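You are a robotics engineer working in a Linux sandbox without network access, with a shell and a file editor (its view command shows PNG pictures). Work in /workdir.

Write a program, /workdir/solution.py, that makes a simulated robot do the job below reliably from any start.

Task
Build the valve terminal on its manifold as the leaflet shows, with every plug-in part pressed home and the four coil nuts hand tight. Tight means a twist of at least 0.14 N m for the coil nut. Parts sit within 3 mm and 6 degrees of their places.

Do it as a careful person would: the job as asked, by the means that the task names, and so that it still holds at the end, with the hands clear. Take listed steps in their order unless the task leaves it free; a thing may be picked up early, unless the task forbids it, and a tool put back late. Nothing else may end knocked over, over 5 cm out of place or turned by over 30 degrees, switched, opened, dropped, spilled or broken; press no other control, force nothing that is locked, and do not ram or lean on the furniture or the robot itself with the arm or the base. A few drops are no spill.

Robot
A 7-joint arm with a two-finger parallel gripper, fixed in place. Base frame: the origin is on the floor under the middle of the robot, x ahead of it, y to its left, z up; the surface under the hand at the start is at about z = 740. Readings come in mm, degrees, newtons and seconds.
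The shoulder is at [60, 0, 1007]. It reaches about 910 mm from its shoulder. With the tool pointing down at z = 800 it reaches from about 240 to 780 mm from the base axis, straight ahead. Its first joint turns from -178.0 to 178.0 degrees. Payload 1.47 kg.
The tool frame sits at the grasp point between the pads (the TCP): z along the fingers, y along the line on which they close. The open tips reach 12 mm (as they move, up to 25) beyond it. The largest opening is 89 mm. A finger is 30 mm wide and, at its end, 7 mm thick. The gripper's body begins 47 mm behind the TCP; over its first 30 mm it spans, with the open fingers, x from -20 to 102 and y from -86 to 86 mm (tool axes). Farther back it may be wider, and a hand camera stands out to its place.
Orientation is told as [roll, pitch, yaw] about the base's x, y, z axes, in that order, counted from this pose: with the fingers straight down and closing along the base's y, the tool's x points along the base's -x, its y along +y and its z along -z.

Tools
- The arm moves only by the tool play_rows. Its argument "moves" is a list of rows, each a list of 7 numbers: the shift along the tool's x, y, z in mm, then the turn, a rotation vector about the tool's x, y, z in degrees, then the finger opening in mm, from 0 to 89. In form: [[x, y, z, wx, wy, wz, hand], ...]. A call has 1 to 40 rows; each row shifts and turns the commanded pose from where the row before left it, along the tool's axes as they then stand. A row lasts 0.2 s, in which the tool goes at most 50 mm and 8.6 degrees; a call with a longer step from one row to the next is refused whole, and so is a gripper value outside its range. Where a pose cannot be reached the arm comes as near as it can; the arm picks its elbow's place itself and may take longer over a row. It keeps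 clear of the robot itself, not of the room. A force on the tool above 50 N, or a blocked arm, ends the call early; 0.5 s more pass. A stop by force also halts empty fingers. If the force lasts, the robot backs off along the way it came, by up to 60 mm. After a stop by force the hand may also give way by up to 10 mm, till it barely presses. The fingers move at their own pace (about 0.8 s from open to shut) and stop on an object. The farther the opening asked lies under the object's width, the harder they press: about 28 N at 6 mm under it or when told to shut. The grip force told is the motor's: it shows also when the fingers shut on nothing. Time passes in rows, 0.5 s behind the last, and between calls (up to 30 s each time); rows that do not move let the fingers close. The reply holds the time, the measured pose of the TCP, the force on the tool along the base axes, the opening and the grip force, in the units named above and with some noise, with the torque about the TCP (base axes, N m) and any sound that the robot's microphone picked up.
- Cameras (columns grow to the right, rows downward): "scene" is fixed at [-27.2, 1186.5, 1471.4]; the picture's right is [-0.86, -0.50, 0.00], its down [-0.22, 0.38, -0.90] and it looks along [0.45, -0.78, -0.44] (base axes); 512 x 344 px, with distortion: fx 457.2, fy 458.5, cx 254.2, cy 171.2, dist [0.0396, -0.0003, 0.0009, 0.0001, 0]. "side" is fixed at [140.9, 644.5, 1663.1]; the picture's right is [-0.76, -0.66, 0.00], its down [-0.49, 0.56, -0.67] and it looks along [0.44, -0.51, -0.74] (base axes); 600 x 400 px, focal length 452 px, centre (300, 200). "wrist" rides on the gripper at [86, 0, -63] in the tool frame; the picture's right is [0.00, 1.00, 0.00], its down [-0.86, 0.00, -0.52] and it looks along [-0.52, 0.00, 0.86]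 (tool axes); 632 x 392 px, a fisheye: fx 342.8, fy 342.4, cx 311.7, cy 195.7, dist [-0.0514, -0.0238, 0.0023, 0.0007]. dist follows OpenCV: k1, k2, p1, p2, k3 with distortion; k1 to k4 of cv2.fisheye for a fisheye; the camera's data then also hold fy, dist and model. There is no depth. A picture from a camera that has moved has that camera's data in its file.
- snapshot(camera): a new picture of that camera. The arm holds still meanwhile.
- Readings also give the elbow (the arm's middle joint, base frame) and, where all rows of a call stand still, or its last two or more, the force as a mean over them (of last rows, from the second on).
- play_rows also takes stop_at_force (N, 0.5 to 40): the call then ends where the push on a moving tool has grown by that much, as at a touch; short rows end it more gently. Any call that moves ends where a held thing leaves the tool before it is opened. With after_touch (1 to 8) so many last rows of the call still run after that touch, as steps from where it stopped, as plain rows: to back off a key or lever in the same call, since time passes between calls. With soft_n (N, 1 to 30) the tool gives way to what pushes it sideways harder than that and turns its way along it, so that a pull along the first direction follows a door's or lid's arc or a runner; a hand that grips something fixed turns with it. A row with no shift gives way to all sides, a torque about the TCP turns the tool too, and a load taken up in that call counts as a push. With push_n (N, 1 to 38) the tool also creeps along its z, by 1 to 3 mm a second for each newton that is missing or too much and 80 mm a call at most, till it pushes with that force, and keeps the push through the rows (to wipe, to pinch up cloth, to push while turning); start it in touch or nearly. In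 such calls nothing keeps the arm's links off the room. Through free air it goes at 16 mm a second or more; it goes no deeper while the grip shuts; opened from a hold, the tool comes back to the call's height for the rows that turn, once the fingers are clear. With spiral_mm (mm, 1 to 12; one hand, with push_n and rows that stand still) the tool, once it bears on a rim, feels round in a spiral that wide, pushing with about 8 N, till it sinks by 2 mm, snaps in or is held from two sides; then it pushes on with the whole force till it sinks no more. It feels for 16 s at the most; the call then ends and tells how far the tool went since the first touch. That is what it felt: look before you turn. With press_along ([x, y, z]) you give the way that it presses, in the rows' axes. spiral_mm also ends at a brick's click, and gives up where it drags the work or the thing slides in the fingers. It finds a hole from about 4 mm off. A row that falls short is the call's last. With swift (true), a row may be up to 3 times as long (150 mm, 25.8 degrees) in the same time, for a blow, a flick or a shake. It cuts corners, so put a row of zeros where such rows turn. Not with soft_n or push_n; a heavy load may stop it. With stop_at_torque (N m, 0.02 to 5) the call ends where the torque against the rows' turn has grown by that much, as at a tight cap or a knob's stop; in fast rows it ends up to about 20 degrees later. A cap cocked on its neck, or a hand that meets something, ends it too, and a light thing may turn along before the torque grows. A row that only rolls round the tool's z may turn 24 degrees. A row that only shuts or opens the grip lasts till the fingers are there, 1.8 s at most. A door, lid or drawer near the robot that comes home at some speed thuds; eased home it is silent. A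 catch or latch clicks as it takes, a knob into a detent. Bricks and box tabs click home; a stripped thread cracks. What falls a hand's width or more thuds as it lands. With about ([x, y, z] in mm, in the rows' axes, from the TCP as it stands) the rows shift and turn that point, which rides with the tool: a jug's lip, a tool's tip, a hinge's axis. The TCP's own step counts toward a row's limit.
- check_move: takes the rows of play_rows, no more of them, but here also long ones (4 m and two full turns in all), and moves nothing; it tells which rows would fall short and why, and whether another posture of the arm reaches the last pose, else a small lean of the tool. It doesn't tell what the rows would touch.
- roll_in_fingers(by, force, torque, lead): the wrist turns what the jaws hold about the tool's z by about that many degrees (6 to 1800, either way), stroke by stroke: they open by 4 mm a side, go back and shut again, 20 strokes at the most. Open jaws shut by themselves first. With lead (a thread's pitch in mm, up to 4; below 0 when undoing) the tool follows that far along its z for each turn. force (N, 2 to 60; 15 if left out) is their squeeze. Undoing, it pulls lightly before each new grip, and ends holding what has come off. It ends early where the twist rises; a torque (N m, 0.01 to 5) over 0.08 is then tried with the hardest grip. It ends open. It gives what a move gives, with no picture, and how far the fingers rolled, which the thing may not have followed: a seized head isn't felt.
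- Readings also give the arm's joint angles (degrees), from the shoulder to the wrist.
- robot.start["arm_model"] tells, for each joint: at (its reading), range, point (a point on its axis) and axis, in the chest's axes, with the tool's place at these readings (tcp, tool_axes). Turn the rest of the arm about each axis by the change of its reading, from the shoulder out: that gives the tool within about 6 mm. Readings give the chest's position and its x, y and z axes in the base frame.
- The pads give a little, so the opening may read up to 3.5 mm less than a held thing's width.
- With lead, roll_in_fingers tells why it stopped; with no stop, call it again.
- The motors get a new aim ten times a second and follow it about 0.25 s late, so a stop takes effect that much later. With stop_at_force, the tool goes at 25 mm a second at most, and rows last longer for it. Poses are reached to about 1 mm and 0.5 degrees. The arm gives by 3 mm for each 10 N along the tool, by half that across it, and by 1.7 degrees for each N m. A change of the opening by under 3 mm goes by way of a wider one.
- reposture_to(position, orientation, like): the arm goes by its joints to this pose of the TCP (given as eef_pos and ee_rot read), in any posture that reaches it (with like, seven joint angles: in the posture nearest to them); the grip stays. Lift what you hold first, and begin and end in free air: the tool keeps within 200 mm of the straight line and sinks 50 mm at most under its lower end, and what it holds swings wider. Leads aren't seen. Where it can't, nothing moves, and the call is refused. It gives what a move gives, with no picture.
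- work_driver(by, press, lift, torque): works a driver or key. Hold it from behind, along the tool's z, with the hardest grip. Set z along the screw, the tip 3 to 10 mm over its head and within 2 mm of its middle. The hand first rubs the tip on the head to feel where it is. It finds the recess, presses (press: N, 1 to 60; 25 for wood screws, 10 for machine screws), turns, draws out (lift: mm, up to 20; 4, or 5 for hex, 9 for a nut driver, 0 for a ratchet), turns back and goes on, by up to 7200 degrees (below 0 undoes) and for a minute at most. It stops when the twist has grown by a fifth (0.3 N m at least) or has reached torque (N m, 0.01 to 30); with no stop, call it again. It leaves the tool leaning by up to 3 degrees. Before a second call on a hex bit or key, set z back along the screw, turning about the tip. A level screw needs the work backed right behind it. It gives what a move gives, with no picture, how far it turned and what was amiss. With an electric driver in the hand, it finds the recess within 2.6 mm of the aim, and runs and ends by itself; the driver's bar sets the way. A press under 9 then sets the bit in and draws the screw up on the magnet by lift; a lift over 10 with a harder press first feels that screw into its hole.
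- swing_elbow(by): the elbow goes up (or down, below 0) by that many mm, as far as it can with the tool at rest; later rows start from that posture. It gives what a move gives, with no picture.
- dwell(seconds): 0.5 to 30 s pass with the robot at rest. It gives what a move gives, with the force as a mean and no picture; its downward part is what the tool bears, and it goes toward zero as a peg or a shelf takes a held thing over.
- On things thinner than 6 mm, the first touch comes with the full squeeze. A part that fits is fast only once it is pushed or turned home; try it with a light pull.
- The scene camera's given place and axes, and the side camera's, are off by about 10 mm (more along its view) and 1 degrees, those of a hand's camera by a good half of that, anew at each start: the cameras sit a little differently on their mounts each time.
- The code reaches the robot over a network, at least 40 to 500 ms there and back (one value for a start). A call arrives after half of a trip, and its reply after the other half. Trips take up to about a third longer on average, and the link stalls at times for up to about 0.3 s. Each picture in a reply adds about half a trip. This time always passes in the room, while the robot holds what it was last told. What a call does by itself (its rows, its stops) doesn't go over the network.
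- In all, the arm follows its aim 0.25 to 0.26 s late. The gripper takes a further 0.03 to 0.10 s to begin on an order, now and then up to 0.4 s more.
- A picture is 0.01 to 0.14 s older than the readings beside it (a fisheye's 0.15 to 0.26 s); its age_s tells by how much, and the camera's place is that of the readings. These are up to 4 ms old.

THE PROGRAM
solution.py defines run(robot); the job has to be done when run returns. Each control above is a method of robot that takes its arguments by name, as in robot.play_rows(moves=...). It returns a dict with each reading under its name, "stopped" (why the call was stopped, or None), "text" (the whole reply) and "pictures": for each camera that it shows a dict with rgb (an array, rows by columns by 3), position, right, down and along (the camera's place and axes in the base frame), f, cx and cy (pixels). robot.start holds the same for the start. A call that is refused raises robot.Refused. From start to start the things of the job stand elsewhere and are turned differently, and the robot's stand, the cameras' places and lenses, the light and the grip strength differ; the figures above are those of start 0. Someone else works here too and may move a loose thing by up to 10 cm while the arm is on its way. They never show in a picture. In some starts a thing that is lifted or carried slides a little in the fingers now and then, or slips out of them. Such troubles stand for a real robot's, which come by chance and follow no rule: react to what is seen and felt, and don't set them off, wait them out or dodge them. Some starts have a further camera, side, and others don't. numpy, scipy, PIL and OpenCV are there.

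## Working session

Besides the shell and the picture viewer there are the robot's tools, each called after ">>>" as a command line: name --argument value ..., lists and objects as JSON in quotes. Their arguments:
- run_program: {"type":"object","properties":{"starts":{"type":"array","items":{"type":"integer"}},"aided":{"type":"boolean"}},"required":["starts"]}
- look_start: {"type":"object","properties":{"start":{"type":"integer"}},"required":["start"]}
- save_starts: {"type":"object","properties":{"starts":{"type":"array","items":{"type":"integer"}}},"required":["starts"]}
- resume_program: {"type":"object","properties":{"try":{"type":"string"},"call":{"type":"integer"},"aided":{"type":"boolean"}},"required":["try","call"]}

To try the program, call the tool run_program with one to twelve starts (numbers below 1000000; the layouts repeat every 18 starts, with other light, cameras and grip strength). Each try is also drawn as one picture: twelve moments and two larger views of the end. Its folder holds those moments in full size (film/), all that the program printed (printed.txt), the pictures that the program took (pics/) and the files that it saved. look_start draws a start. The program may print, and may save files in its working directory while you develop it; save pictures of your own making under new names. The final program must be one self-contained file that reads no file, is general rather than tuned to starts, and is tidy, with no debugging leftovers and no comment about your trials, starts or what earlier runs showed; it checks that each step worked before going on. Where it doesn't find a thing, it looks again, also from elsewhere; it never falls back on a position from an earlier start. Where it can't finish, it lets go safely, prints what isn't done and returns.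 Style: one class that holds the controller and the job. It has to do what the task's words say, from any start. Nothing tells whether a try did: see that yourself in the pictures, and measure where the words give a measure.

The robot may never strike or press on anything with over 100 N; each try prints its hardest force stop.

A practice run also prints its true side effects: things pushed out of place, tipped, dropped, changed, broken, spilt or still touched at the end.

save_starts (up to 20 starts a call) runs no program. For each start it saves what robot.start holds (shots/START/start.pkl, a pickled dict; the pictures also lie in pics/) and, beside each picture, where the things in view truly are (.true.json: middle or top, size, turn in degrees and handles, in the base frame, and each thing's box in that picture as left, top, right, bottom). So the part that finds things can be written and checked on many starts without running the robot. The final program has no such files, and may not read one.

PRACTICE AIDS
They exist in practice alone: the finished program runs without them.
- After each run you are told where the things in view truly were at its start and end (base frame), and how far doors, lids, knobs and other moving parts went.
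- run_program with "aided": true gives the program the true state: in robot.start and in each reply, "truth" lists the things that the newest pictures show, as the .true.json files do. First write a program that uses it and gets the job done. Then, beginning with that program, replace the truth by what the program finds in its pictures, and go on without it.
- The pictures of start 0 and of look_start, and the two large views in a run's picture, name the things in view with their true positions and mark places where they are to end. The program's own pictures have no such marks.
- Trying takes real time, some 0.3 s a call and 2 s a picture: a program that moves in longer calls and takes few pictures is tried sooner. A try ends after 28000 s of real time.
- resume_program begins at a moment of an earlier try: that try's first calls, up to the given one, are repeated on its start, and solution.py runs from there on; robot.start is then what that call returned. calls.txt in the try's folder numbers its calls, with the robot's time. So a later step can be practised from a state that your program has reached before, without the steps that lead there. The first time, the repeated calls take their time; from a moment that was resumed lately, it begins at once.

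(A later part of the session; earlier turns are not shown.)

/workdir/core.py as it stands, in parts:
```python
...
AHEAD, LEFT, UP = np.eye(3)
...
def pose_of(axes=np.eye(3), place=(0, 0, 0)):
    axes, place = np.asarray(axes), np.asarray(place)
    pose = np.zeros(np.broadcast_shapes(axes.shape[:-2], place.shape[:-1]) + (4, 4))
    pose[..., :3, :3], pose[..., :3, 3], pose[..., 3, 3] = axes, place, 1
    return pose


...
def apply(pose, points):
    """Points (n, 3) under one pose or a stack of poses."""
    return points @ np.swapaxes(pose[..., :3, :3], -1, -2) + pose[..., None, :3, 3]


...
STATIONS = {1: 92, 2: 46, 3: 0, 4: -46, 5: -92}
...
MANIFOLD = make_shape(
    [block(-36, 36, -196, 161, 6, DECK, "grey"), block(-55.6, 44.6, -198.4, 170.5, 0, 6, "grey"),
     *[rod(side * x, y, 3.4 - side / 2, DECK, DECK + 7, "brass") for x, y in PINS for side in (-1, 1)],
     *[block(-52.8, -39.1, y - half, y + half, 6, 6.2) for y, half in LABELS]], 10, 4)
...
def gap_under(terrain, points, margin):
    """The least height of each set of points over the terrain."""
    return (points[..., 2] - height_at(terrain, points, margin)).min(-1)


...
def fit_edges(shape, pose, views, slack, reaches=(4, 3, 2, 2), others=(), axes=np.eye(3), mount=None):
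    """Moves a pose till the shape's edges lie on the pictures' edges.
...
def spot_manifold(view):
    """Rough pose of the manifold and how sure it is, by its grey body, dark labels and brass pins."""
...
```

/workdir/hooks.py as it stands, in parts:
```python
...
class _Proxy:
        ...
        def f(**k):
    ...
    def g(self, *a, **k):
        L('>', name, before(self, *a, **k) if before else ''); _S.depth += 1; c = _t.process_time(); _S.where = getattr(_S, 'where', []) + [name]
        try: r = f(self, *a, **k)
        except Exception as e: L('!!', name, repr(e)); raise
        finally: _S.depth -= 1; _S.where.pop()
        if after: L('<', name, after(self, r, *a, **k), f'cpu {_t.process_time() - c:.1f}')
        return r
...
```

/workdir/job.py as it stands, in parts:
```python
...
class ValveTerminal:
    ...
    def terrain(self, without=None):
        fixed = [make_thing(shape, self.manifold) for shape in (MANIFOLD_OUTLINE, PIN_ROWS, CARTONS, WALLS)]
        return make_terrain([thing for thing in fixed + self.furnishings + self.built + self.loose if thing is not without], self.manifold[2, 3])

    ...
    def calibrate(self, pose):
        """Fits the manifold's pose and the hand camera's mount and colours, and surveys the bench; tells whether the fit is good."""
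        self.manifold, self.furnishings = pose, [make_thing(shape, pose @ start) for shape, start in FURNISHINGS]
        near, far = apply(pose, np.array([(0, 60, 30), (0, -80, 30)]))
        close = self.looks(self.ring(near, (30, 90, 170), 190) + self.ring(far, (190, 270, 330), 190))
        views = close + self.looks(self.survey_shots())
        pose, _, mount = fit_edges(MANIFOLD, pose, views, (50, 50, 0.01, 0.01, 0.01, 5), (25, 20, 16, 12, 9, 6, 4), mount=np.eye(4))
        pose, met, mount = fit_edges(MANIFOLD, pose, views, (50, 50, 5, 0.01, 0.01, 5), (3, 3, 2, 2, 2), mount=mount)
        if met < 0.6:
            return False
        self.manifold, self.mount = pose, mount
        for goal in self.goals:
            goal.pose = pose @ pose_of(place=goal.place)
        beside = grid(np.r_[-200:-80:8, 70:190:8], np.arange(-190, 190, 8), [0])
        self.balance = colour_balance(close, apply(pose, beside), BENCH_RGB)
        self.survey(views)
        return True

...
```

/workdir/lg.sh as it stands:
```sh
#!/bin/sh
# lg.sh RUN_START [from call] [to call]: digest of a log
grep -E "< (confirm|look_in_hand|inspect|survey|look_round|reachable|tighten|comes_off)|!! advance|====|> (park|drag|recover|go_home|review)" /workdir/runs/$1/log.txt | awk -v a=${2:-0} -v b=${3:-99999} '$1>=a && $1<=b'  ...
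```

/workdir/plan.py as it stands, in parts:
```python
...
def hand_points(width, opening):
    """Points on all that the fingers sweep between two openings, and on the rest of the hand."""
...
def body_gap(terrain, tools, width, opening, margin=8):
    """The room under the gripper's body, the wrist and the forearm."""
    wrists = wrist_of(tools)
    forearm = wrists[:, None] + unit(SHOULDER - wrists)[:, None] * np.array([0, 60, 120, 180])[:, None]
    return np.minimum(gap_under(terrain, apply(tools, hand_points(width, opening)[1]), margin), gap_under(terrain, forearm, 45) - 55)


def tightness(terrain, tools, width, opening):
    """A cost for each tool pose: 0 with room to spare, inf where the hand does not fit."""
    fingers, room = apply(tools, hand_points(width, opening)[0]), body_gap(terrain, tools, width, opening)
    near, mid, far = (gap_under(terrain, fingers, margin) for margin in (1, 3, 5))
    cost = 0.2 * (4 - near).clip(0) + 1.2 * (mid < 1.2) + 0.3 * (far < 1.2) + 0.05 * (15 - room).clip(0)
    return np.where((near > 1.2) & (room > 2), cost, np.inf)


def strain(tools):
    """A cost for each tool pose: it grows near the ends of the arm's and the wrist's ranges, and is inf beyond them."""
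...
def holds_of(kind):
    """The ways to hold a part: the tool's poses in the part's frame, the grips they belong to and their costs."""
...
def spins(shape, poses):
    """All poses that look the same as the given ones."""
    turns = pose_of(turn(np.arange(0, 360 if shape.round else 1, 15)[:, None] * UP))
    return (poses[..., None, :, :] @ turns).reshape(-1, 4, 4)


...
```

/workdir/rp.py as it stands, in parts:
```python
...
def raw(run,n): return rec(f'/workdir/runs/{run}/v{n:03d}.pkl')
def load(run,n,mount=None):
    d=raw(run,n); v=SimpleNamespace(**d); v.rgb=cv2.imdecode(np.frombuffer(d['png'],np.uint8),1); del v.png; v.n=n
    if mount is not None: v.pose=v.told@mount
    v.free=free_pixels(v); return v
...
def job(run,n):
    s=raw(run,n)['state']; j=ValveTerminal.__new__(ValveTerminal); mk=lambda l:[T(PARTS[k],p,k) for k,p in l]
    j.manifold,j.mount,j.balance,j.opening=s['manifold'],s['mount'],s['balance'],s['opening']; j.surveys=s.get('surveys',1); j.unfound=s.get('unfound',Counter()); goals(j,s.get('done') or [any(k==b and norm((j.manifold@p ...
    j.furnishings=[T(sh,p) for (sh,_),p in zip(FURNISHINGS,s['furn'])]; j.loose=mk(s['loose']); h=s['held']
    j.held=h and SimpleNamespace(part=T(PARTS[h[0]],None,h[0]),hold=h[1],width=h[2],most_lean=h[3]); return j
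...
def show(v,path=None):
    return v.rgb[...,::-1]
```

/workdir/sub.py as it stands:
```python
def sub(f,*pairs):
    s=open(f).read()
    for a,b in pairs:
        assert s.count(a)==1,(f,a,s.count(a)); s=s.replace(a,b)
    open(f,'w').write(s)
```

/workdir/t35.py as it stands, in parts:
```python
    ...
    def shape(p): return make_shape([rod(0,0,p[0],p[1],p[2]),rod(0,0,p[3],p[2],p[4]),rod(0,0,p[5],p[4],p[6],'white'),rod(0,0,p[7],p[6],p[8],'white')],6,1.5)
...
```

View /workdir/v/m.png

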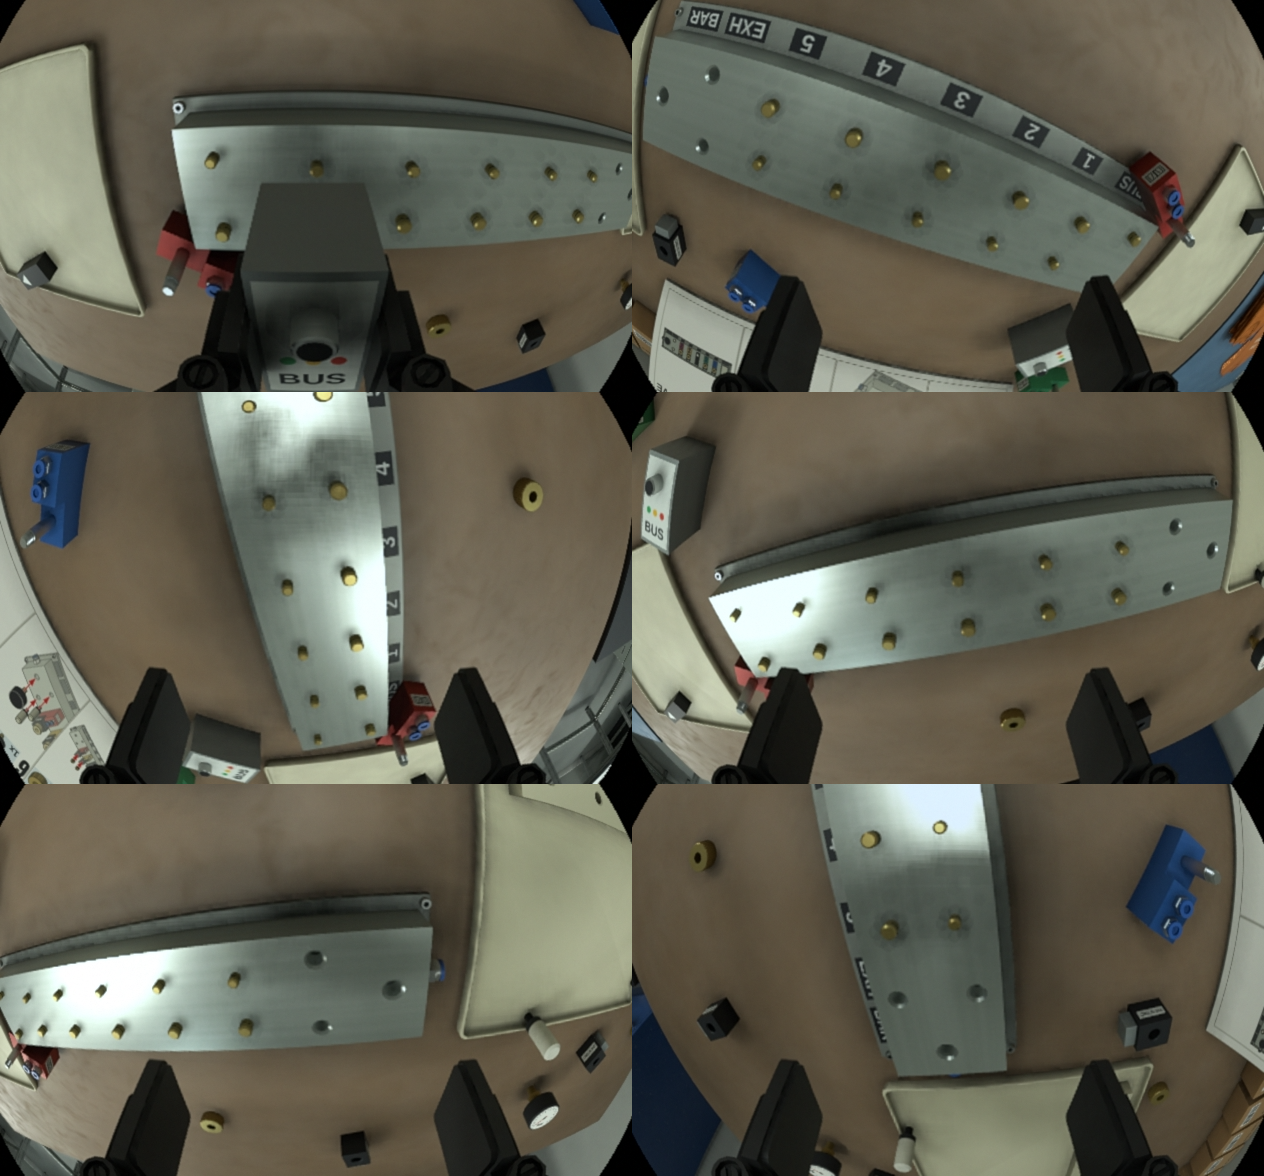

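```bash
cd /workdir && for d in runs/02[23]_* runs/019_*; do echo $d $(grep -E "^ *[0-9]+ +[0-9]+ +met " $d/log.txt | awk '{print $4}'); done | awk '{printf "%s %s %s; ", substr($1,6), $2, $3}'; echo; grep -n "def fit_edges" -A62 core.py; grep -n "def spot_manifold" -A40 core.py
```

```text
022_start1001 0.78 0.86; 022_start1006 0.77 0.87; 022_start1007 0.77 0.86; 022_start1008 0.78 0.86; 022_start1009 0.78 0.84; 022_start1010 0.8 0.86; 022_start1012 0.76 0.83; 022_start1017 0.77 0.85; 022_start1018 0.77 0.84; 022_start1019 0.78 0.85; 022_start1020 0.77 0.85; 022_start1021 0.78 0.87; 023_start2000 0.77 0.85; 023_start2001 0.61 0.67; 023_start2002 0.78 0.84; 023_start2003 0.78 0.87; 023_start2004 0.8 0.87; 023_start2005 0.78 0.88; 023_start2006 0.79 0.87; 023_start2007 0.79 0.86; 023_start2012 0.79 0.87; 023_start2014 0.78 0.87; 023_start2015 0.77 0.86; 023_start2016 0.74 0.8; 019_start1000 0.79 0.86; 019_start1001 0.79 0.86; 019_start1002 0.76 0.85; 019_start1003 0.77 0.85; 019_start1004 0.8 0.87; 019_start1005 0.79 0.86; 019_start1011 0.76 0.83; 019_start1012 0.78 0.84; 019_start1013 0.78 0.86; 019_start1014 0.8 0.87; 019_start1015 0.8 0.88; 019_start1016 0.78 0.85; 
429:def fit_edges(shape, pose, views, slack, reaches=(4, 3, 2, 2), others=(), axes=np.eye(3), mount=None):
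430-    """Moves a pose till the shape's edges lie on the pictures' edges.
431-
432-    slack: how far the shape may shift along and turn about the given axes.  With a mount, the
433-    camera's mount is fitted as well.  Gives the pose, the share of edges that were met, and the mount.
434-    """
435-    stiffness = np.r_[slack, [1e-4] * 6 if mount is None else [15, 15, 15, 2, 2, 2]] ** -2.0
436-    total, met = np.zeros(12), 0.0
437-    for reach in reaches:
438-        centre, rows = apply(pose, shape.middle)[0], []
439-        for view in views:
440-            at, run = visible_edges(shape, pose, view, others)
441-            if len(at):
442-                slope = slopes(view, at)
443-                across = unit(np.einsum("nij,nj->ni", slope, run)[:, ::-1] * (1, -1))
444-                offset, strength = nearest_steps(view, project(view, at), across, reach)
445-                pull, eye_axes = np.einsum("ni,nij->nj", across, slope), view.pose[:3, :3]
446-                rows.append(np.c_[pull @ axes, np.radians(np.cross(at - centre, pull)) @ axes, -pull @ eye_axes,
447-                                  -np.radians(np.cross(at - view.pose[:3, 3], pull)) @ eye_axes,
448-                                  offset, ((strength - 0.015) / 0.1).clip(0, 1)])
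449-        if not rows:
450-            break
451-        rows, change = np.vstack(rows), np.zeros(12)
452-        effect, offset, trust = rows[:, :12], rows[:, 12], rows[:, 13]
453-        for scale in (1, 0.5, 0.3, 0.25, 0.25):
454-            weighted = effect.T * trust / (1 + ((offset - effect @ change) / (scale * reach)) ** 2)
455-            change = np.linalg.solve(weighted @ effect + np.diag(stiffness), weighted @ offset - stiffness * total)
456-        total += change
457-        met = np.mean((abs(offset - effect @ change) < 1) & (trust > 0.15))
458-        pose = nudged(shape, pose, change[:6], axes)
459-        if mount is not None:
460-            mount = mount @ pose_of(turn(change[9:]), change[6:9])
461-            for view in views:
462-                view.pose = view.told @ mount
463-    return pose, met, mount
464-
465-
466-def spot_manifold(view):
467-    """Rough pose of the manifold and how sure it is, by its grey body, dark labels and brass pins."""
468-    light, redness, blueness = np.moveaxis(colour_features(view.rgb), -1, 0)
469-    dark = (cv2.GaussianBlur(light, (0, 0), 8) - light).clip(-0.3, 0.3)
470-    brassy = cv2.morphologyEx(redness - blueness, cv2.MORPH_TOPHAT, np.ones((15, 15))).clip(0, 0.5)
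471-    x, y = np.meshgrid(np.arange(-70, 60, 2), np.arange(-210, 180, 2), indexing="ij")
472-    body = (abs(x) < 36) & (y > -196) & (y < 161) | (x < 0) & (x > -62) & (y > -198) & (y < 170)
473-    labels = sum((abs(x + 46) < 7) & (abs(y - at) < half) for at, half in LABELS)[:16]
474-    pins = sum(np.exp(-((abs(x) - px) ** 2 + (y - py) ** 2) / 32) for px, py in PINS)
475-    cues = (redness.clip(-0.05, 0.2), DECK, -1.0 * body), (dark, 6, labels), (brassy, DECK + 4, pins)
476-    area = grid(np.arange(-250, 250, 2), np.arange(-550, 550, 2), [0]).reshape(250, 550, 3)
477-    grain = np.random.default_rng(0).normal(0, 0.01, area.shape[:2])
478-    best = -1, None
479-    for yaw in range(-24, 25, 2):
480-        floor, match = area @ turn(yaw * UP).T + (580, 0, BENCH), 0
481-        for image, height, template in cues:
482-            flat = cv2.remap(image, np.float32(project(view, floor + height * UP)), None, cv2.INTER_LINEAR,
483-                             borderValue=float(np.median(image)))
484-            match = match + cv2.matchTemplate(np.float32(flat + grain), np.float32(template), cv2.TM_CCOEFF_NORMED)[:251 - len(x)]
485-        i, j = np.unravel_index(match.argmax(), match.shape)
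486-        if match[i, j] > best[0]:
487-            best = match[i, j], pose_of(turn(yaw * UP), floor[i + 35, j + 105])
488-    return best
466:def spot_manifold(view):
467-    """Rough pose of the manifold and how sure it is, by its grey body, dark labels and brass pins."""
468-    light, redness, blueness = np.moveaxis(colour_features(view.rgb), -1, 0)
469-    dark = (cv2.GaussianBlur(light, (0, 0), 8) - light).clip(-0.3, 0.3)
470-    brassy = cv2.morphologyEx(redness - blueness, cv2.MORPH_TOPHAT, np.ones((15, 15))).clip(0, 0.5)
471-    x, y = np.meshgrid(np.arange(-70, 60, 2), np.arange(-210, 180, 2), indexing="ij")
472-    body = (abs(x) < 36) & (y > -196) & (y < 161) | (x < 0) & (x > -62) & (y > -198) & (y < 170)
473-    labels = sum((abs(x + 46) < 7) & (abs(y - at) < half) for at, half in LABELS)[:16]
474-    pins = sum(np.exp(-((abs(x) - px) ** 2 + (y - py) ** 2) / 32) for px, py in PINS)
475-    cues = (redness.clip(-0.05, 0.2), DECK, -1.0 * body), (dark, 6, labels), (brassy, DECK + 4, pins)
476-    area = grid(np.arange(-250, 250, 2), np.arange(-550, 550, 2), [0]).reshape(250, 550, 3)
477-    grain = np.random.default_rng(0).normal(0, 0.01, area.shape[:2])
478-    best = -1, None
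479-    for yaw in range(-24, 25, 2):
480-        floor, match = area @ turn(yaw * UP).T + (580, 0, BENCH), 0
481-        for image, height, template in cues:
482-            flat = cv2.remap(image, np.float32(project(view, floor + height * UP)), None, cv2.INTER_LINEAR,
483-                             borderValue=float(np.median(image)))
484-            match = match + cv2.matchTemplate(np.float32(flat + grain), np.float32(template), cv2.TM_CCOEFF_NORMED)[:251 - len(x)]
485-        i, j = np.unravel_index(match.argmax(), match.shape)
486-        if match[i, j] > best[0]:
487-            best = match[i, j], pose_of(turn(yaw * UP), floor[i + 35, j + 105])
488-    return best
```

```bash
cd /workdir && export OMP_NUM_THREADS=1 && cat > t51.py <<'E'
from rp import *
import time,sys
for run in sys.argv[1:]:
    ns=[]; n=1
    while 'calibrate' in raw(run,n)['where'] or 'find_manifold' in raw(run,n)['where']:
        if raw(run,n)['state']['manifold'] is not None: ns.append(n)
        n+=1
    views=[load(run,n,np.eye(4)) for n in ns]; pose=raw(run,ns[0])['state']['manifold']; t=time.process_time()
    print(run,len(ns),'rough',pose[:3,3].round(), [ (round(spot_manifold(load(run,k))[0],2), spot_manifold(load(run,k))[1][:2,3].round().tolist()) for k in range(1,ns[0])])
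    t=time.process_time()
    pose,met,mount=fit_edges(MANIFOLD,pose,views,(50,50,0.01,0.01,0.01,5),(25,20,16,12,9,6,4),mount=np.eye(4)); t1=time.process_time()
    fits=[fit_edges(MANIFOLD,pose@pose_of(place=a*LEFT),views,(5,5,0.01,0.01,0.01,1),(4,3)) for a in (-92,-46,0,46,92)]
    print([round(f[1],2) for f in fits], round(t1-t,1), round(time.process_time()-t1,1))
    pose=max(fits,key=lambda f:f[1])[0]
    pose,met,mount=fit_edges(MANIFOLD,pose,views,(50,50,5,0.01,0.01,5),(3,3,2,2,2),mount=mount); print(met,pose[:3,3],mount[:3,3])
E
python3 t51.py 023_start2001 023_start2016 023_start2000; grep -n "PITCH\|46" core.py | head
```

```text
023_start2001 24 rough [538. -66. 740.] [(np.float32(1.42), [538.0, -18.0]), (np.float32(1.49), [538.0, -66.0])]
[np.float64(0.46), np.float64(0.55), np.float64(0.65), np.float64(0.81), np.float64(0.62)] 0.6 0.6
0.8404994461786326 [534.06 -16.14 740.33] [-1.49 -1.75  3.14]
023_start2016 24 rough [588.  32. 740.] [(np.float32(1.58), [588.0, 32.0])]
[np.float64(0.5), np.float64(0.62), np.float64(0.78), np.float64(0.6), np.float64(0.52)] 0.6 0.6
0.8040656133641945 [584.09  33.8  740.93] [ 3.72 -4.15 -1.96]
023_start2000 24 rough [534.  34. 740.] [(np.float32(1.51), [534.0, 34.0])]
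[np.float64(0.52), np.float64(0.62), np.float64(0.81), np.float64(0.61), np.float64(0.52)] 0.6 0.6
0.848196755192725 [534.12  33.84 740.67] [ 2.13  0.59 13.73]
224:    "silencer": part_shape([rod(0, 0, 2.2, 0, 1.5), rod(0, 0, 3.6, 1.5, 12.7), rod(0, 0, 7.9, 12.7, 17), rod(0, 0, 7.9, 17, 46.3, "white"),
225:                            rod(0, 0, 6, 46.3, 48.2, "white")],
231:STATIONS = {1: 92, 2: 46, 3: 0, 4: -46, 5: -92}
473:    labels = sum((abs(x + 46) < 7) & (abs(y - at) < half) for at, half in LABELS)[:16]
```

```bash
cd /workdir && ./lg.sh 023_start2012 | grep -n "" | tail -42
```

```text
69: 393 611 < look_in_hand badly False met 0.56 moved [-0.1 0. 0.1] pitch -0.2 new ERR [-0.1 -0.2 0.6] yaw 0.0 tilt 0/0 old ERR [-0.1 -0.2 0.6] yaw 0.0 tilt 0/0
70: 442 718 < tighten None coil ERR [-0.4 0.8 -0. ] yaw -0.0 tilt 0/0 nut ERR [ 0.1 -0.2 -0. ] yaw 0.0 tilt 0/0
71: 452 730 < inspect 0.2 met 0.81 ERR [ 0.1 -0.2 -0. ] yaw 0.0 tilt 0/0
72: 452 730 > fetch nut ========
73: 453 730 < reachable_grasp nut [ 65. -420. 10.] cost 0.3 lean 0 tilt 0 twist 133 w 22/40 hold [ 0. 0. 29.4]
74: 455 736 < confirm True met 0.68 rate 51 moved [ 0.1 -0.2 -0. ] ERR [-0.1 -0.4 0.1] yaw 0.0 tilt 0/0
75: 477 768 < look_round 6 missing {} 
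76: 477 768 !! advance RuntimeError('the fingers did not close on it')
77: 477 768 > fetch nut ========
78: 478 768 < reachable_grasp nut [ 90. -133. 6.] cost 0.3 lean 0 tilt 0 twist 195 w 22/40 hold [ 0. 0. 29.4]
79: 480 775 < confirm True met 0.95 rate 50 moved [ 0.2 -0.2 -0. ] ERR [ 0.3 -0.2 0.1] yaw 0.0 tilt 0/0
80: 490 792 < look_in_hand badly False met 0.44 moved [-0.1 -0. 0.1] pitch 0.4 new ERR [-0.4 0.2 0.2] yaw 0.0 tilt 0/0 old ERR [-0.6 0.2 0.2] yaw 0.0 tilt 0/0
81: 546 907 < tighten None coil ERR [-0.4 0.8 -0.1] yaw 1.0 tilt 0/0 nut ERR [ 0.1 -0.2 -0.1] yaw 0.0 tilt 0/0
82: 557 921 < inspect -0.1 met 0.74 ERR [ 0.1 -0.2 -0.1] yaw 0.0 tilt 0/0
83: 557 921 > fetch nut ========
84: 558 921 < reachable_grasp nut [ 93. -360. 10.] cost 0.4 lean 0 tilt 0 twist 207 w 22/40 hold [ 6. 0. 29.4]
85: 560 926 < confirm True met 0.90 rate 50 moved [ 0.3 0.3 -0. ] ERR [ 0.5 -0.2 0.1] yaw 0.0 tilt 0/0
86: 569 942 < look_in_hand badly False met 0.62 moved [-0. 0. -0.9] pitch -0.1 new ERR [-1.6 0.5 0.5] yaw 0.0 tilt 0/0 old ERR [-1.6 0.5 -0.4] yaw 0.0 tilt 0/0
87: 616 1046 < tighten None coil ERR [-0.5 -0.2 -0.1] yaw 1.0 tilt 0/0 nut ERR [ 0. -0.2 -0.1] yaw 0.0 tilt 0/0
88: 627 1059 < inspect -0.1 met 0.78 ERR [ 0. -0.2 -0.1] yaw 0.0 tilt 0/0
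89: 627 1059 > fetch nut ========
90: 628 1059 < reachable_grasp nut [ 259. -304. 6.] cost 5.1 lean 30 tilt 30 twist 175 w 22/40 hold [ 4.7 0. 32.1]
91: 630 1063 < confirm True met 1.00 rate 46 moved [ 0.5 -0.3 -0. ] ERR [-0.1 -0.2 0.1] yaw 0.0 tilt 0/0
92: 636 1072 > park 
93: 639 1075 !! advance RuntimeError('it slipped out of the fingers')
94: 639 1075 > recover 
95: 639 1075 > review 
96: 653 1096 < look_round 4 missing {} 
97: 653 1096 > fetch nut ========
98: 653 1096 > drag 
99: 665 1115 < look_round 4 missing {} 
100: 665 1115 > fetch nut ========
101: 665 1115 > drag 
102: 677 1133 < look_round 4 missing {} 
103: 677 1133 > fetch nut ========
104: 677 1133 > drag 
105: 689 1151 < look_round 4 missing {} 
106: 689 1151 > fetch nut ========
107: 689 1151 > drag 
108: 701 1169 < look_round 4 missing {} 
109: 701 1169 > fetch nut ========
110: 800 1287 !! advance TypeError("<lambda>() got an unexpected keyword argument 'mistaken'")
```

```bash
cd /workdir && python3 - <<'E'
from sub import sub
sub('job.py',("""        pose, met, mount = fit_edges(MANIFOLD, pose, views, (50, 50, 5, 0.01, 0.01, 5), (3, 3, 2, 2, 2), mount=mount)
        if met < 0.6:""","""        fits = [fit_edges(MANIFOLD, pose @ pose_of(place=y * LEFT), views, (5, 5, 0.01, 0.01, 0.01, 1), (4, 3)) for y in STATIONS.values()]
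        pose = max(fits, key=lambda fit: fit[1])[0]  # the stations look alike, so a fit can be off by whole stations
        pose, met, mount = fit_edges(MANIFOLD, pose, views, (50, 50, 5, 0.01, 0.01, 5), (3, 3, 2, 2, 2), mount=mount)
        if met < 0.6:"""))
E
cat plan.py; awk '$1>=636 && $1<=666' runs/023_start2012/log.txt | cut -c1-230
```

```text
# ---------------------------------------------------------------- reach and room for the hand

SHOULDER = np.array([60.0, 0, 1007])
FULL_STRETCH = 642  # from the shoulder to the wrist


def wrist_of(tools):
    along = tools[..., :3, 2]
    flange = tools[..., :3, 3] - 247 * along
    return flange + 76 * unit(np.cross(np.cross(along, SHOULDER - flange), along))


def stretch(tools):
    return norm(wrist_of(tools) - SHOULDER, axis=-1)


def bearing(place):
    return np.degrees(np.arctan2(place[1], place[0] - SHOULDER[0]))


def to_polar(tool, near=180):
    """Bearing, radius, height, tilt (two values) and twist; the last joint stands at about 180 less the twist."""
    place = tool[:3, 3]
    axes = turn(-bearing(place) * UP) @ tool[:3, :3] @ DOWN
    tilt = turn_between(UP, axes[:, 2])
    twist = turn_of(turn(-tilt) @ axes)[2]
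    return np.array([bearing(place), norm((place - SHOULDER)[:2]), place[2], *tilt[:2], near + (twist - near + 180) % 360 - 180])


def from_polar(around, radius, height, tilt_x, tilt_y, twist):
    outward = turn(around * UP)
    return pose_of(outward @ turn((tilt_x, tilt_y, 0)) @ turn(twist * UP) @ DOWN, outward @ (radius, 0, height) + SHOULDER * AHEAD)


def upright_tool(place, twist):
    return pose_of(turn((bearing(place) + twist) * UP) @ DOWN, place)


def home_pose(around):
    return from_polar(around, 380, 1070, 0, 0, 30)


def box_points(x0, x1, y0, y1, z0, z1, step):
    points = grid(*[np.linspace(a, b, int(np.ceil(abs(b - a) / step)) + 1) for a, b in ((x0, x1), (y0, y1), (z0, z1))])
    return points[((points == points.min(0)) | (points == points.max(0))).any(1)]


@functools.lru_cache(None)
def hand_points(width, opening):
    """Points on all that the fingers sweep between two openings, and on the rest of the hand."""
    fingers, body = [], [(20, 102, -25, 25, -90, -47), (-42, 42, -58, 58, -170, -85), (-70, -42, -28, 28, -150, -85),
                         (42, 75, -10, 10, -150, -90), (-45, 45, -45, 45, -290, -170)]
    for side in (-1, 1):
        for near, far, thick in FINGER_STEPS:
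            (fingers if far < 40 else body).append((-15, 15, side * (width / 2 + 1.5), side * (opening / 2 + thick),
                                                    tip_depth(opening) - far, max(tip_depth(width), tip_depth(opening)) - near))
        body.append((-20, 20, 0, side * (opening / 2 + 42), -85, -47))
    return np.vstack([box_points(*box, 4.5) for box in fingers]), np.vstack([box_points(*box, 15) for box in body])


def body_gap(terrain, tools, width, opening, margin=8):
    """The room under the gripper's body, the wrist and the forearm."""
    wrists = wrist_of(tools)
    forearm = wrists[:, None] + unit(SHOULDER - wrists)[:, None] * np.array([0, 60, 120, 180])[:, None]
    return np.minimum(gap_under(terrain, apply(tools, hand_points(width, opening)[1]), margin), gap_under(terrain, forearm, 45) - 55)


def tightness(terrain, tools, width, opening):
    """A cost for each tool pose: 0 with room to spare, inf where the hand does not fit."""
    fingers, room = apply(tools, hand_points(width, opening)[0]), body_gap(terrain, tools, width, opening)
    near, mid, far = (gap_under(terrain, fingers, margin) for margin in (1, 3, 5))
    cost = 0.2 * (4 - near).clip(0) + 1.2 * (mid < 1.2) + 0.3 * (far < 1.2) + 0.05 * (15 - room).clip(0)
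    return np.where((near > 1.2) & (room > 2), cost, np.inf)


def strain(tools):
    """A cost for each tool pose: it grows near the ends of the arm's and the wrist's ranges, and is inf beyond them."""
    places, along = tools[:, :3, 3], tools[:, :3, 2]
    outward = unit((places - SHOULDER) * (1, 1, 0))
    reach = np.maximum(stretch(tools), stretch(shifted(tools, 100 * UP)))
    camera_side = turn(turn_between(along, -UP)) @ tools[:, :3, :1]
    cost = (0.02 * (reach - 615).clip(0) + 0.02 * (300 - reach).clip(0) + 0.025 * (angle(camera_side[..., 0], outward) - 150).clip(0)
            + (angle(along, -UP) / 55) ** 2 + (-(along * outward).sum(1)).clip(0))
    return np.where((reach < FULL_STRETCH) & (angle(along, -UP) < 68), cost, np.inf)


def headroom(terrain, tools, opening, load=np.zeros((0, 3))):
    """How far the hand may sink and still travel safely, also over parts not yet seen and with a load that slides."""
    points = np.concatenate([apply(tools, hand_points(opening, opening)[0][::3]), apply(tools, load) - 22 * UP], 1)
    gaps = gap_under(terrain, points, 20) - 24, body_gap(terrain, tools, opening, opening, 20) - 15, points[..., 2].min(1) - terrain.bench - 68
    return np.min(gaps, 0)


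def routes(terrain, start, twist, goal, opening, load):
    """Ways straight up, round the robot clear of everything, and straight down; the best one first."""
    first, last = to_polar(start, twist), to_polar(goal)
    change = last - first
    steps = max(norm(change[:3] * (first[1] / 57, 1, 1)) / 40, (abs(change[0] + change[5]) + norm(change[3:5])) / 7.5)
    shares, ways = np.linspace(0, 1, min(int(steps) + 2, 34)), []
    for inward in (0, 60, 120, 200) if steps > 3 else (0,):
        polar = first + shares[:, None] * change
        polar[:, 1] -= inward * np.sin(np.pi * shares)
        poses = np.array([from_polar(*values) for values in polar])
        safe = np.pad(polar[:, 2] - headroom(terrain, poses, opening, load), 1, "edge")
        safe = np.max([safe[:-2], safe[1:-1], safe[2:]], 0)
        poses[:, 2, 3] = polar[:, 2].clip(np.minimum(np.maximum.accumulate(safe), np.maximum.accumulate(safe[::-1])[::-1]))
        ways.append((safe.max() + inward / 3 + 50 * (stretch(poses).max() - FULL_STRETCH).clip(0), [start, poses[0], *poses, poses[-1], goal]))
    return [poses for _, poses in sorted(ways, key=lambda way: way[0])]


def rows_along(poses, shift_limit=48, turn_limit=8.4):
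    """Rows that lead through the poses; a repeated pose makes a row that stands still."""
    rows = []
    for step in inv(np.array(poses[:-1])) @ np.array(poses[1:]):
        shift, twist = step[:3, 3], turn_of(step)
        count = int(max(norm(shift) / shift_limit, norm(twist) / turn_limit)) + 1
        rows += [np.r_[shift @ turn(twist * i / count), twist] / count for i in range(count)]
    return rows


def viewpoint(terrain, eye, target, twist):
    """The tool's pose that looks at the target from the eye, or from as near to it as the arm gets."""
    for _ in range(60):
        axes = (upright_tool(eye, twist) @ CAMERA)[:3, :3]
        tool = pose_of(turn(turn_between(axes[:, 2], target - eye)) @ axes, eye) @ inv(CAMERA)
        inward = unit((SHOULDER - eye) * (1, 1, 0))
        if norm((tool[:3, 3] - SHOULDER)[:2]) < 260 or stretch(tool) < 250:
            eye = eye - 12 * inward
        elif stretch(tool) > 615:
            eye = eye + 12 * inward
        elif headroom(terrain, tool[None], 89)[0] < 0:
            eye = eye + 8 * (inward + UP)
        else:
            break
    return tool


# ---------------------------------------------------------------- grasps

SPARE_OPENINGS = ((18, 0), (10, 0.3), (5, 1.2))  # how much wider than the part the fingers open, and the cost
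RELEASE = 8  # how much the fingers open to let go
REGRASP = 3.5  # the cost of having to set a part down and take it anew


def awkwardness(shape, tilts):
    """The cost of leaving a part so tilted; one that would topple is laid down, and can be built in from there."""
    return np.where(tilts < 5, 30, tilts / 10 - 4) if shape.topples else tilts / 10


def outlook(shape, holds, width):
    """For each hold, the cost of the best way to set the part down."""
    hand = np.vstack(hand_points(width, width + RELEASE))
    hand, costs = hand[ConvexHull(hand).vertices], []
    for up in np.r_[shape.rests, shape.rests * (-1, 1, 1)]:
        own_up = up @ holds[:, :3, :3]
        drop = (shape.corners @ up).min() + 2.5 - holds[:, :3, 3] @ up - (own_up @ hand.T).min(1)
        tilt = angle(own_up, -UP)
        cost = awkwardness(shape, angle(up, UP)) + (tilt / 55) ** 2 + 6 * abs(own_up[:, 1]) + drop.clip(0) / 2
        costs.append(np.where((tilt < 62) & (drop < 7), cost, 30))
    return np.min(costs, 0)


@functools.lru_cache(None)
def holds_of(kind):
    """The ways to hold a part: the tool's poses in the part's frame, the grips they belong to and their costs."""
    shape, holds = PARTS[kind], []
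    for grip, (closing, centre, width, most_lean) in enumerate(shape.grips):
        across = (shape.skin - centre) @ closing
        faces = [shape.skin[(abs(side * across - width / 2) < 0.9) & (side * shape.normals @ closing > 0.8)] for side in (-1, 1)]
        pitch, aside, depth = grid(np.arange(0, 360, 7.5), (0, -3, 3, -6, 6, -9, 9, -12, 12, -20, 20), (12, 9, 6, 3.5, 1.5, 0, -2, -4, -7, -12)).T
        axes = turn(pitch[:, None] * closing) @ np.c_[np.cross(closing, -UP), closing, -UP]
        tools = pose_of(axes, centre - axes[..., 0] * aside[:, None] - axes[..., 2] * (tip_depth(width) - depth)[:, None])
        back, shares, middles = np.float32(inv(tools)), [], []
        for face in faces:
            own = apply(back, np.float32(face))
            on_pad = (abs(own[..., 0]) < 14) & (abs(own[..., 2] - tip_depth(width) + 19) < 18.5)
            shares.append(on_pad.sum(1) / on_pad.sum(1).max())
            middles.append(on_pad @ face / on_pad.sum(1).clip(1)[:, None])
        share, lever = np.minimum(*shares), norm(((middles[0] + middles[1]) / 2 - centre)[:, :2], axis=1)
        wider, lean = apply(back, np.float32(shape.skin[abs(across) > width / 2 + 1][::2])), angle(axes[..., 2], -UP)
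        in_the_way = ((abs(wider[..., 0]) < 17) & (wider[..., 2] < tip_depth(width) + 2) & (abs(wider[..., 1]) < width / 2 + 18)).any(1)
        cost = 1.5 * (1 - share) ** 2 + 0.04 * lever + 0.02 * abs(aside) + 0.015 * abs(depth - 8) + 0.5 * grip
        good = (share > 0.25) & ~in_the_way & (apply(back, np.float32(shape.corners))[..., 2].min(1) > -40)
        for roll in (0,) if shape.round else (0, 180):
            rolled = tools[good] @ pose_of(turn(roll * UP))
            later = np.where(lean[good] > most_lean, REGRASP + outlook(shape, rolled, width), lean[good] / 30)
            holds.append((rolled, np.full(good.sum(), grip), cost[good] + later))
    return [np.concatenate(column) for column in zip(*holds)]


def spins(shape, poses):
    """All poses that look the same as the given ones."""
    turns = pose_of(turn(np.arange(0, 360 if shape.round else 1, 15)[:, None] * UP))
    return (poses[..., None, :, :] @ turns).reshape(-1, 4, 4)


def placing(terrain, grasp, goal):
    """The cost of building a part in with this grasp (inf: it needs another) and the tool's pose for it."""
    tools = spins(grasp.part.shape, goal) @ grasp.hold
    if angle(grasp.hold[:3, 2], -UP) > grasp.most_lean:
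        return np.inf, tools[0]
    if grasp.part.kind == "nut":  # it is let go high on its thread, after a turn from one end of the wrist's range
        return 0, min(tools, key=lambda tool: abs(to_polar(tool)[5] - 340))
    costs = tightness(terrain, tools, grasp.width, grasp.width + RELEASE) + strain(tools) + 0.1 * (1 - tools[:, 0, 0])
    return costs.min(), tools[costs.argmin()]


def grasps_of(part, terrain, goal, skew=0):
    """Grasps with room for the hand; with a skew, the closing fingers turn the part by that angle."""
    shape, (holds, grips, costs) = part.shape, holds_of(part.kind)
    tools = (spins(shape, nudged(shape, part.pose, (0, 0, 0, 0, 0, skew)))[:, None] @ holds).reshape(-1, 4, 4)
    index = np.flatnonzero((abs(tools[:, 2, 1]) < 0.6) & (tools[:, 2, 2] < -0.37))
    tools, index = tools[index], index % len(holds)
    costs = costs[index] + strain(tools) + 3 * abs(tools[:, 2, 1]) + abs(skew) / 10
    order, grasps, at_goal = np.argsort(costs)[:np.isfinite(costs).sum()], [], {}
    for start in range(0, len(order), 150):
        batch = order[start:start + 150]
        if len(grasps) >= 60 and costs[batch[0]] > min(grasp.cost for grasp in grasps):
            break
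        for grip in np.unique(grips[index[batch]]):
            some, (_, _, width, most_lean) = batch[grips[index[batch]] == grip], shape.grips[grip]
            span = round(2 * abs(apply(inv(tools[some[0]]) @ part.pose, shape.corners)[:, 1]).max()) if skew else width
            openings = [min(span + spare, 89) for spare, _ in SPARE_OPENINGS]
            some = some[np.isfinite(tightness(terrain, tools[some], width, openings[-1])) & (span < 85)]
            extra = np.array([tightness(terrain, tools[some], width, opening) for opening in openings]).T + np.array(SPARE_OPENINGS)[:, 1]
            for i, more in zip(some, extra):
                grasp = SimpleNamespace(part=part, tool=tools[i], hold=holds[index[i]], width=width, span=span, most_lean=most_lean,
                                        opening=openings[more.argmin()], cost=costs[i] + more.min())
                if goal is not None and index[i] not in at_goal and angle(grasp.hold[:3, 2], -UP) <= most_lean:
                    at_goal[index[i]] = min(placing(terrain, grasp, goal)[0], REGRASP)
                grasp.cost += at_goal.get(index[i], 0)
                grasps.append(grasp)
    return grasps


def open_spots(terrain, manifold, near):
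    """Bare places on the bench in easy reach, those with the most room round them first."""
    room = cv2.distanceTransform(np.uint8(terrain.layers[0] == 0), cv2.DIST_L2, 3)
    spots = apply(manifold, grid(np.arange(-200, 180, 20), np.arange(-460, 461, 20), [0]))
    radius = norm((spots - SHOULDER)[:, :2], axis=1)
    worth = room[cells_of(spots)].clip(0, 90) - (abs(radius - 480) - 90).clip(0) - 0.05 * norm(spots - near, axis=1)
    return spots[np.argsort(-worth)]


def parking(terrain, grasp, spot):
    """The cost of setting a held part down at the spot, upright or else with its top toward the robot, and its pose there."""
    shape = grasp.part.shape
    poses = spins(shape, resting(shape, lying_axes(shape), spot))
    tools, tops = poses @ grasp.hold, poses[:, :3, 2]
    costs = strain(tools) + 6 * abs(tools[:, 2, 1]) + awkwardness(shape, angle(tops, UP)) + tops @ unit((spot - SHOULDER) * (1, 1, 0))
    best = np.argsort(costs)[:80]
    costs = costs[best] + np.min([tightness(terrain, shifted(tools[best], drop * UP), grasp.width, grasp.width + RELEASE) + drop / 2
                                  for drop in (1, 4, 8)], 0)
    return costs.min(), poses[best[costs.argmin()]]


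def dragging(terrain, part):
    """The cost of sliding a part, the tool's pose with the closed finger tips on top of it, and the freest way."""
    skin = apply(part.pose, part.shape.skin)
    ways = turn(np.arange(0, 360, 15)[:, None] * UP) @ AHEAD
    paths = skin[::3] + ways[:, None, None] * np.arange(3, 56, 4)[:, None, None]
    snags = (height_at(terrain, paths) - paths[..., 2]).clip(0).mean((1, 2))
    way = ways[np.argmin(snags + 0.02 * (height_at(terrain, paths[:, -1], 20) - terrain.bench).mean(1))]
    tries = grid(np.arange(-9, 10, 3), np.arange(-9, 10, 3), np.arange(60, 301, 15))
    top = np.r_[middle_of(part)[:2], skin[:, 2].max() + tip_depth(0)]
    tools = np.array([upright_tool(top + (x, y, 0), twist) for x, y, twist in tries])
    costs = sum(tightness(terrain, shifted(tools, along * way - 3 * UP), 0, 0) for along in (0, 25, 50)) + strain(tools) + norm(tries[:, :2], axis=1) / 4
    return costs.min(), tools[costs.argmin()], way
 636   1072     . {'moves': 4} [840.4, -218.1, 786.4] [0.1, 30.1, 159.3] F [0.3, -0.1, -0.1] J -12 66 -6 5 Tz 0.02 w 21.4 19.8  
 636   1072  > advance 
 636   1072   > bring_over 
 636   1072   > park 
 639   1075    . {'moves': 20} [723.9, -246.4, 861.7] [-0.8, 28.0, 140.4] F [-1.3, -0.2, 0.1] J -4 39 -18 22 Tz 0.04 w 0.1 16.5 STOP stopped in row 8: the held thing left the tool; the commanded pose is now the measured one {'stop
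 639   1075    !! park RuntimeError('it slipped out of the fingers')
 639   1075   !! advance RuntimeError('it slipped out of the fingers')
 639   1075  > advance 
 639   1075   > recover 
 639   1075    > review 
 639   1075    > look_round [ 140. -330.  122.]
 640   1076     . {'moves': 2} [724.7, -245.0, 860.9] [-0.8, 27.9, 140.6] F [0.09, 0.4, 0.12] J -4 39 -18 22 Tz -0.01 w 0.1 15.9  
 641   1077     . {'moves': 2} [724.7, -245.0, 860.9] [-0.8, 27.9, 140.6] F [0.02, -0.17, -0.09] J -4 39 -18 22 Tz -0.02 w 88.3 0.0  
 643   1083     . {'moves': 25} [688.2, -264.5, 891.4] [-0.4, -2.2, 30.7] F [0.09, -0.05, -0.03] J -6 50 -31 115 Tz 0.02 w 88.3 0.1  
 644   1083     picture 82
 646   1087     . {'moves': 17} [715.8, -258.3, 878.3] [-5.5, 7.1, 99.6] F [0.17, 0.01, 0.06] J -8 48 -21 53 Tz -0.06 w 88.3 0.0  
 647   1087     picture 83
 649   1092     . {'moves': 23} [725.2, -229.8, 878.0] [5.4, 6.8, -140.1] F [-0.07, -0.11, -0.05] J -22 46 4 -60 Tz 0.01 w 88.3 0.0  
 650   1092     picture 84
 652   1096     . {'moves': 17} [710.3, -206.1, 891.3] [0.5, -2.1, -70.8] F [0.06, 0.07, -0.02] J -25 48 14 -121 Tz 0.01 w 88.3 0.0  
 653   1096     picture 85
 653   1096    < look_round 4 missing {}  cpu 1.4
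 653   1096  > advance 
 653   1096   > fetch nut ========
 653   1096    > plan_grasps 
 653   1096    < plan_grasps 0 cpu 0.2
 653   1096    > drag 
 653   1096     > look_round [ 264. -343.   11.]
 655   1101      . {'moves': 10} [775.1, -200.7, 908.1] [13.7, -10.7, -63.1] F [0.2, 0.09, -0.08] J -26 48 17 -128 Tz -0.04 w 88.3 0.0  
 656   1101      picture 86
 658   1105      . {'moves': 17} [810.4, -236.8, 870.4] [21.3, 15.9, -127.5] F [-0.11, 0.17, 0.07] J -24 55 8 -71 Tz -0.01 w 88.3 0.0  
 659   1105      picture 87
 661   1111      . {'moves': 26} [804.3, -252.8, 870.9] [-21.0, 16.2, 91.8] F [-0.05, -0.26, -0.19] J -3 58 -26 61 Tz -0.02 w 88.3 0.0  
 662   1111      picture 88
 664   1115      . {'moves': 17} [755.2, -260.7, 906.9] [-13.8, -10.7, 27.1] F [-0.1, -0.18, 0.04] J 1 53 -38 120 Tz 0.0 w 88.3 0.0  
 665   1115      picture 89
 665   1115     < look_round 4 missing {}  cpu 1.4
 665   1115  > advance 
 665   1115   > fetch nut ========
 665   1115    > plan_grasps 
 665   1115    < plan_grasps 0 cpu 0.2
 665   1115    > drag 
 665   1115     > look_round [ 265. -343.   11.]
```

```bash
cd /workdir && export OMP_NUM_THREADS=1 && sed -n 195,262p core.py && cat > t52.py <<'E'
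from rp import *
run='023_start2012'
j=job(run,88); p=[p for p in j.loose if p.kind=='nut'][0]; print(p.pose, [t for t in raw(run,88)['truth'] if t['name']=='coil nut' and t['centre'][0]>800])
print('leaflet',(inv(j.manifold)@j.furnishings[0].pose)[:3,3], [ (inv(j.manifold)@f.pose)[:3,3] for f in j.furnishings[1:]])
cv2.imwrite('v/m.png',np.vstack([np.hstack([show(load(run,n)) for n in ns]) for ns in ((84,86),(87,88))]))
t=j.terrain(p); holds,grips,costs=holds_of('nut')
tools=(spins(p.shape,p.pose)[:,None]@holds).reshape(-1,4,4); print(len(tools))
ok=(abs(tools[:,2,1])<0.6)&(tools[:,2,2]<-0.37); print(ok.sum()); g=np.tile(grips,24)[ok]; tools=tools[ok]; s=np.isfinite(strain(tools)); print(s.sum(), np.bincount(g[s]))
for k in np.unique(g[s]):
    w=p.shape.grips[k][2]; T=tools[s&(g==k)]; f=apply(T,hand_points(w,w+5)[0]); print(k,w,(gap_under(t,f,1)>1.2).sum(),(body_gap(t,T,w,w+5)>2).sum(), np.isfinite(tightness(t,T,w,w+5)).sum())
E
python3 t52.py
```

```text
def valve_shape(colour):
    fittings = [rod(x, 0, r, z0, z1, paint) for x in (-24, -10) for r, z0, z1, paint in ((4.6, 34, 38.5, colour), (5, 38.5, 42, "blue"))]
    return part_shape([block(-32, 32, -11, 11, 0, 22, colour), block(-32, 0, -11, 11, 22, 34, colour), block(-32.1, -32, -10, 10, 9, 21, "shiny"),
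                       rod(15, 0, 4.4, 22, 55, "shiny"), rod(15, 0, 4.4, 55, 55.1, "grey"), *fittings],
                      [(LEFT, (-2, 0, 15), 22, 16), (AHEAD, (0, 0, 12), 64, 16), (AHEAD, (15, 0, 47), 9, -1)], BOX_RESTS[:5], 7)


# Each part's frame has its origin at the foot and, once built in, the manifold's axes.
PARTS = {
    "bus module": part_shape(
        [block(-32, 32, -17, 17, 0, 42, "grey"), block(-29, 29, -15, 15, 42, 42.2, "white"), rod(16, 0, 6, 42.2, 52, "grey"),
         rod(16, 0, 4.5, 52, 52.2), *[rod(-7, y, 2.5, 42.2, 42.4, led) for y, led in ((8, "green"), (0, "yellow"), (-8, "red"))]],
        [(LEFT, (0, 0, 25), 34, 16), (AHEAD, (0, 0, 22), 64, 16)], (*BOX_RESTS[:5], (0.23, 0, -0.97)), 7),
    "blanking plate": part_shape(
        [block(-32, 32, -11, 11, 0, 20), ([(-26.5, 0), (-11, -7.5), (-11, 7.5)], 20, 20.2, "white")],
        [(LEFT, (0, 0, 12), 22, 16), (AHEAD, (0, 0, 11), 64, 16)], BOX_RESTS, 7, 3.2,
        twins=[turn(roll * AHEAD) @ turn(yaw * UP) for roll in (0, 90, 180, 270) for yaw in (0, 180)]),
    **{colour + " valve": valve_shape(colour) for colour in ("blue", "green", "yellow", "red")},
    "coil": part_shape(
        [block(-14, 14, -12, 12, 0, 26), block(14, 23, -9, 9, 4, 22, "grey"), rod(0, 0, 5.3, -0.2, 26.2),
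         block(-11.2, 11.2, -12.2, 12.2, 10.5, 19.5, "grey")],
        [(LEFT, (0, 0, 14), 24, 16), (AHEAD, (4.5, 0, 13), 37, -1)], BOX_RESTS, 33, 3.0, twins=[np.eye(3), turn(180 * AHEAD)]),
    "nut": part_shape([rod(0, 0, 11, 0, 12, "brass"), rod(0, 0, 4, -0.2, 12.2, "brass")],
                      [(LEFT, (0, 0, 6), 22, 10)], (UP, AHEAD, -UP), 11.5, 2.2, True),
    "gauge": part_shape([rod(0, 0, 3.6, 0, 1, "brass"), rod(0, 0, 4.8, 1, 11.4, "brass"), rod(0, 0, 8.1, 11.4, 25.4, "brass"),
                         rod(0, 0, 19.8, 25.4, 42.3), rod(0, 0, 17.8, 42.3, 43.7, "white")],
                        [(LEFT, (0, 0, 34), 40, 62)], (UP, AHEAD, (0.86, 0, 0.51), -UP), 12, 3.5, True, True),
    "silencer": part_shape([rod(0, 0, 2.2, 0, 1.5), rod(0, 0, 3.6, 1.5, 12.7), rod(0, 0, 7.9, 12.7, 17), rod(0, 0, 7.9, 17, 46.3, "white"),
                            rod(0, 0, 6, 46.3, 48.2, "white")],
                           [(LEFT, (0, 0, 32), 16, 62)], (UP, AHEAD, -UP), 12, 2.5, True, True),
}

# The manifold's frame: origin on the bench under station 3, x away from the labels, y toward BUS.
BENCH, DECK = 740, 34  # rough height of the bench over the floor; height of the manifold's top
STATIONS = {1: 92, 2: 46, 3: 0, 4: -46, 5: -92}
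PINS = [(21, 141)] + [(16, y) for y in STATIONS.values()]
LABELS = [(141, 17), (-135, 15.9), (-173, 15.9)] + [(y, 9.8) for y in STATIONS.values()]
MANIFOLD = make_shape(
    [block(-36, 36, -196, 161, 6, DECK, "grey"), block(-55.6, 44.6, -198.4, 170.5, 0, 6, "grey"),
     *[rod(side * x, y, 3.4 - side / 2, DECK, DECK + 7, "brass") for x, y in PINS for side in (-1, 1)],
     *[block(-52.8, -39.1, y - half, y + half, 6, 6.2) for y, half in LABELS]], 10, 4)
MANIFOLD_OUTLINE = make_solid([block(-36, 36, -196, 161, 0, DECK), block(-56, 45, -199, 171, 0, 6), block(-8, 8, -215, -196, 0, 29)])
OVER_DECK = make_solid([block(-42, 42, -200, 165, DECK, 200)])
PIN_ROWS = make_solid([block(side * x - 5, side * x + 5, y - 5, y + 5, DECK, DECK + 7) for x, y in PINS for side in (-1, 1)])
CARTONS = make_solid([block(328, 440, -620, 620, 0, 48)])
WALLS = make_solid([block(435, 520, -840, 800, 0, 400), block(-400, 520, -840, -755, 0, 400)])
BEYOND_BENCH = make_solid([block(-9000, 9000, *sides, -1, 0) for sides in ((-9000, -615), (592, 9000))]
                          + [block(*sides, -9000, 9000, -1, 0) for sides in ((-9000, -343), (400, 9000))])
LEAFLET = make_shape([block(0, 297, -210, 210, -2, 0, "white")], 16, 10)
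LEAFLET_OUTLINE = make_solid([block(-4, 305, -218, 218, -8, 3), block(0, 100, -214, 214, -140, -8)])  # with its stand


def tray_shape(half, *extra):
    rims = [block(x - 1.5, x + 1.5, -half, half, 4, 12, "tray") for x in (-114, 114)]
    rims += [block(-115.5, 115.5, y - 1.5, y + 1.5, 4, 12, "tray") for y in (1.5 - half, half - 1.5)]
    return make_shape([block(-115.5, 115.5, -half, half, 0, 4, "tray"), *rims, *extra], 10, 8)


# What else stands on the bench, and where the search for it begins.
FURNISHINGS = ((LEAFLET, pose_of(turn(-60 * LEFT), (230, -12, 5.7))), (tray_shape(109), pose_of(place=(50, 315, 0))),
               (tray_shape(121, block(58.5, 95.5, -88, 97, 4, 20, "tray")), pose_of(place=(50, -355, 0))))

# The leaflet's steps in their order: each part and its place on the manifold.
VALVES = {1: "blue valve", 2: "green valve", 4: "yellow valve", 5: "red valve"}
STEPS = [("bus module", (0, 141, DECK)), ("blanking plate", (0, STATIONS[3], DECK)),
         *[(valve, (0, STATIONS[station], DECK)) for station, valve in VALVES.items()],
[[  -0.      0.8     0.6   819.58]
 [  -0.     -0.6     0.8  -263.97]
 [   1.      0.      0.    750.99]
 [   0.      0.      0.      1.  ]] [{'name': 'coil nut', 'centre': [823.0, -259.0, 751.0], 'size': [22.0, 22.0, 12.0], 'yaw': -37.0, 'tilt': 90, 'foot_top_z': [737.0, 766.0]}]
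leaflet [220.02  -6.56   5.76] [array([ 54.84, 309.72,  -0.02]), array([  50.75, -355.32,    0.17])]
64392
9625
1046 [1046]
0 22 0 471 0
```

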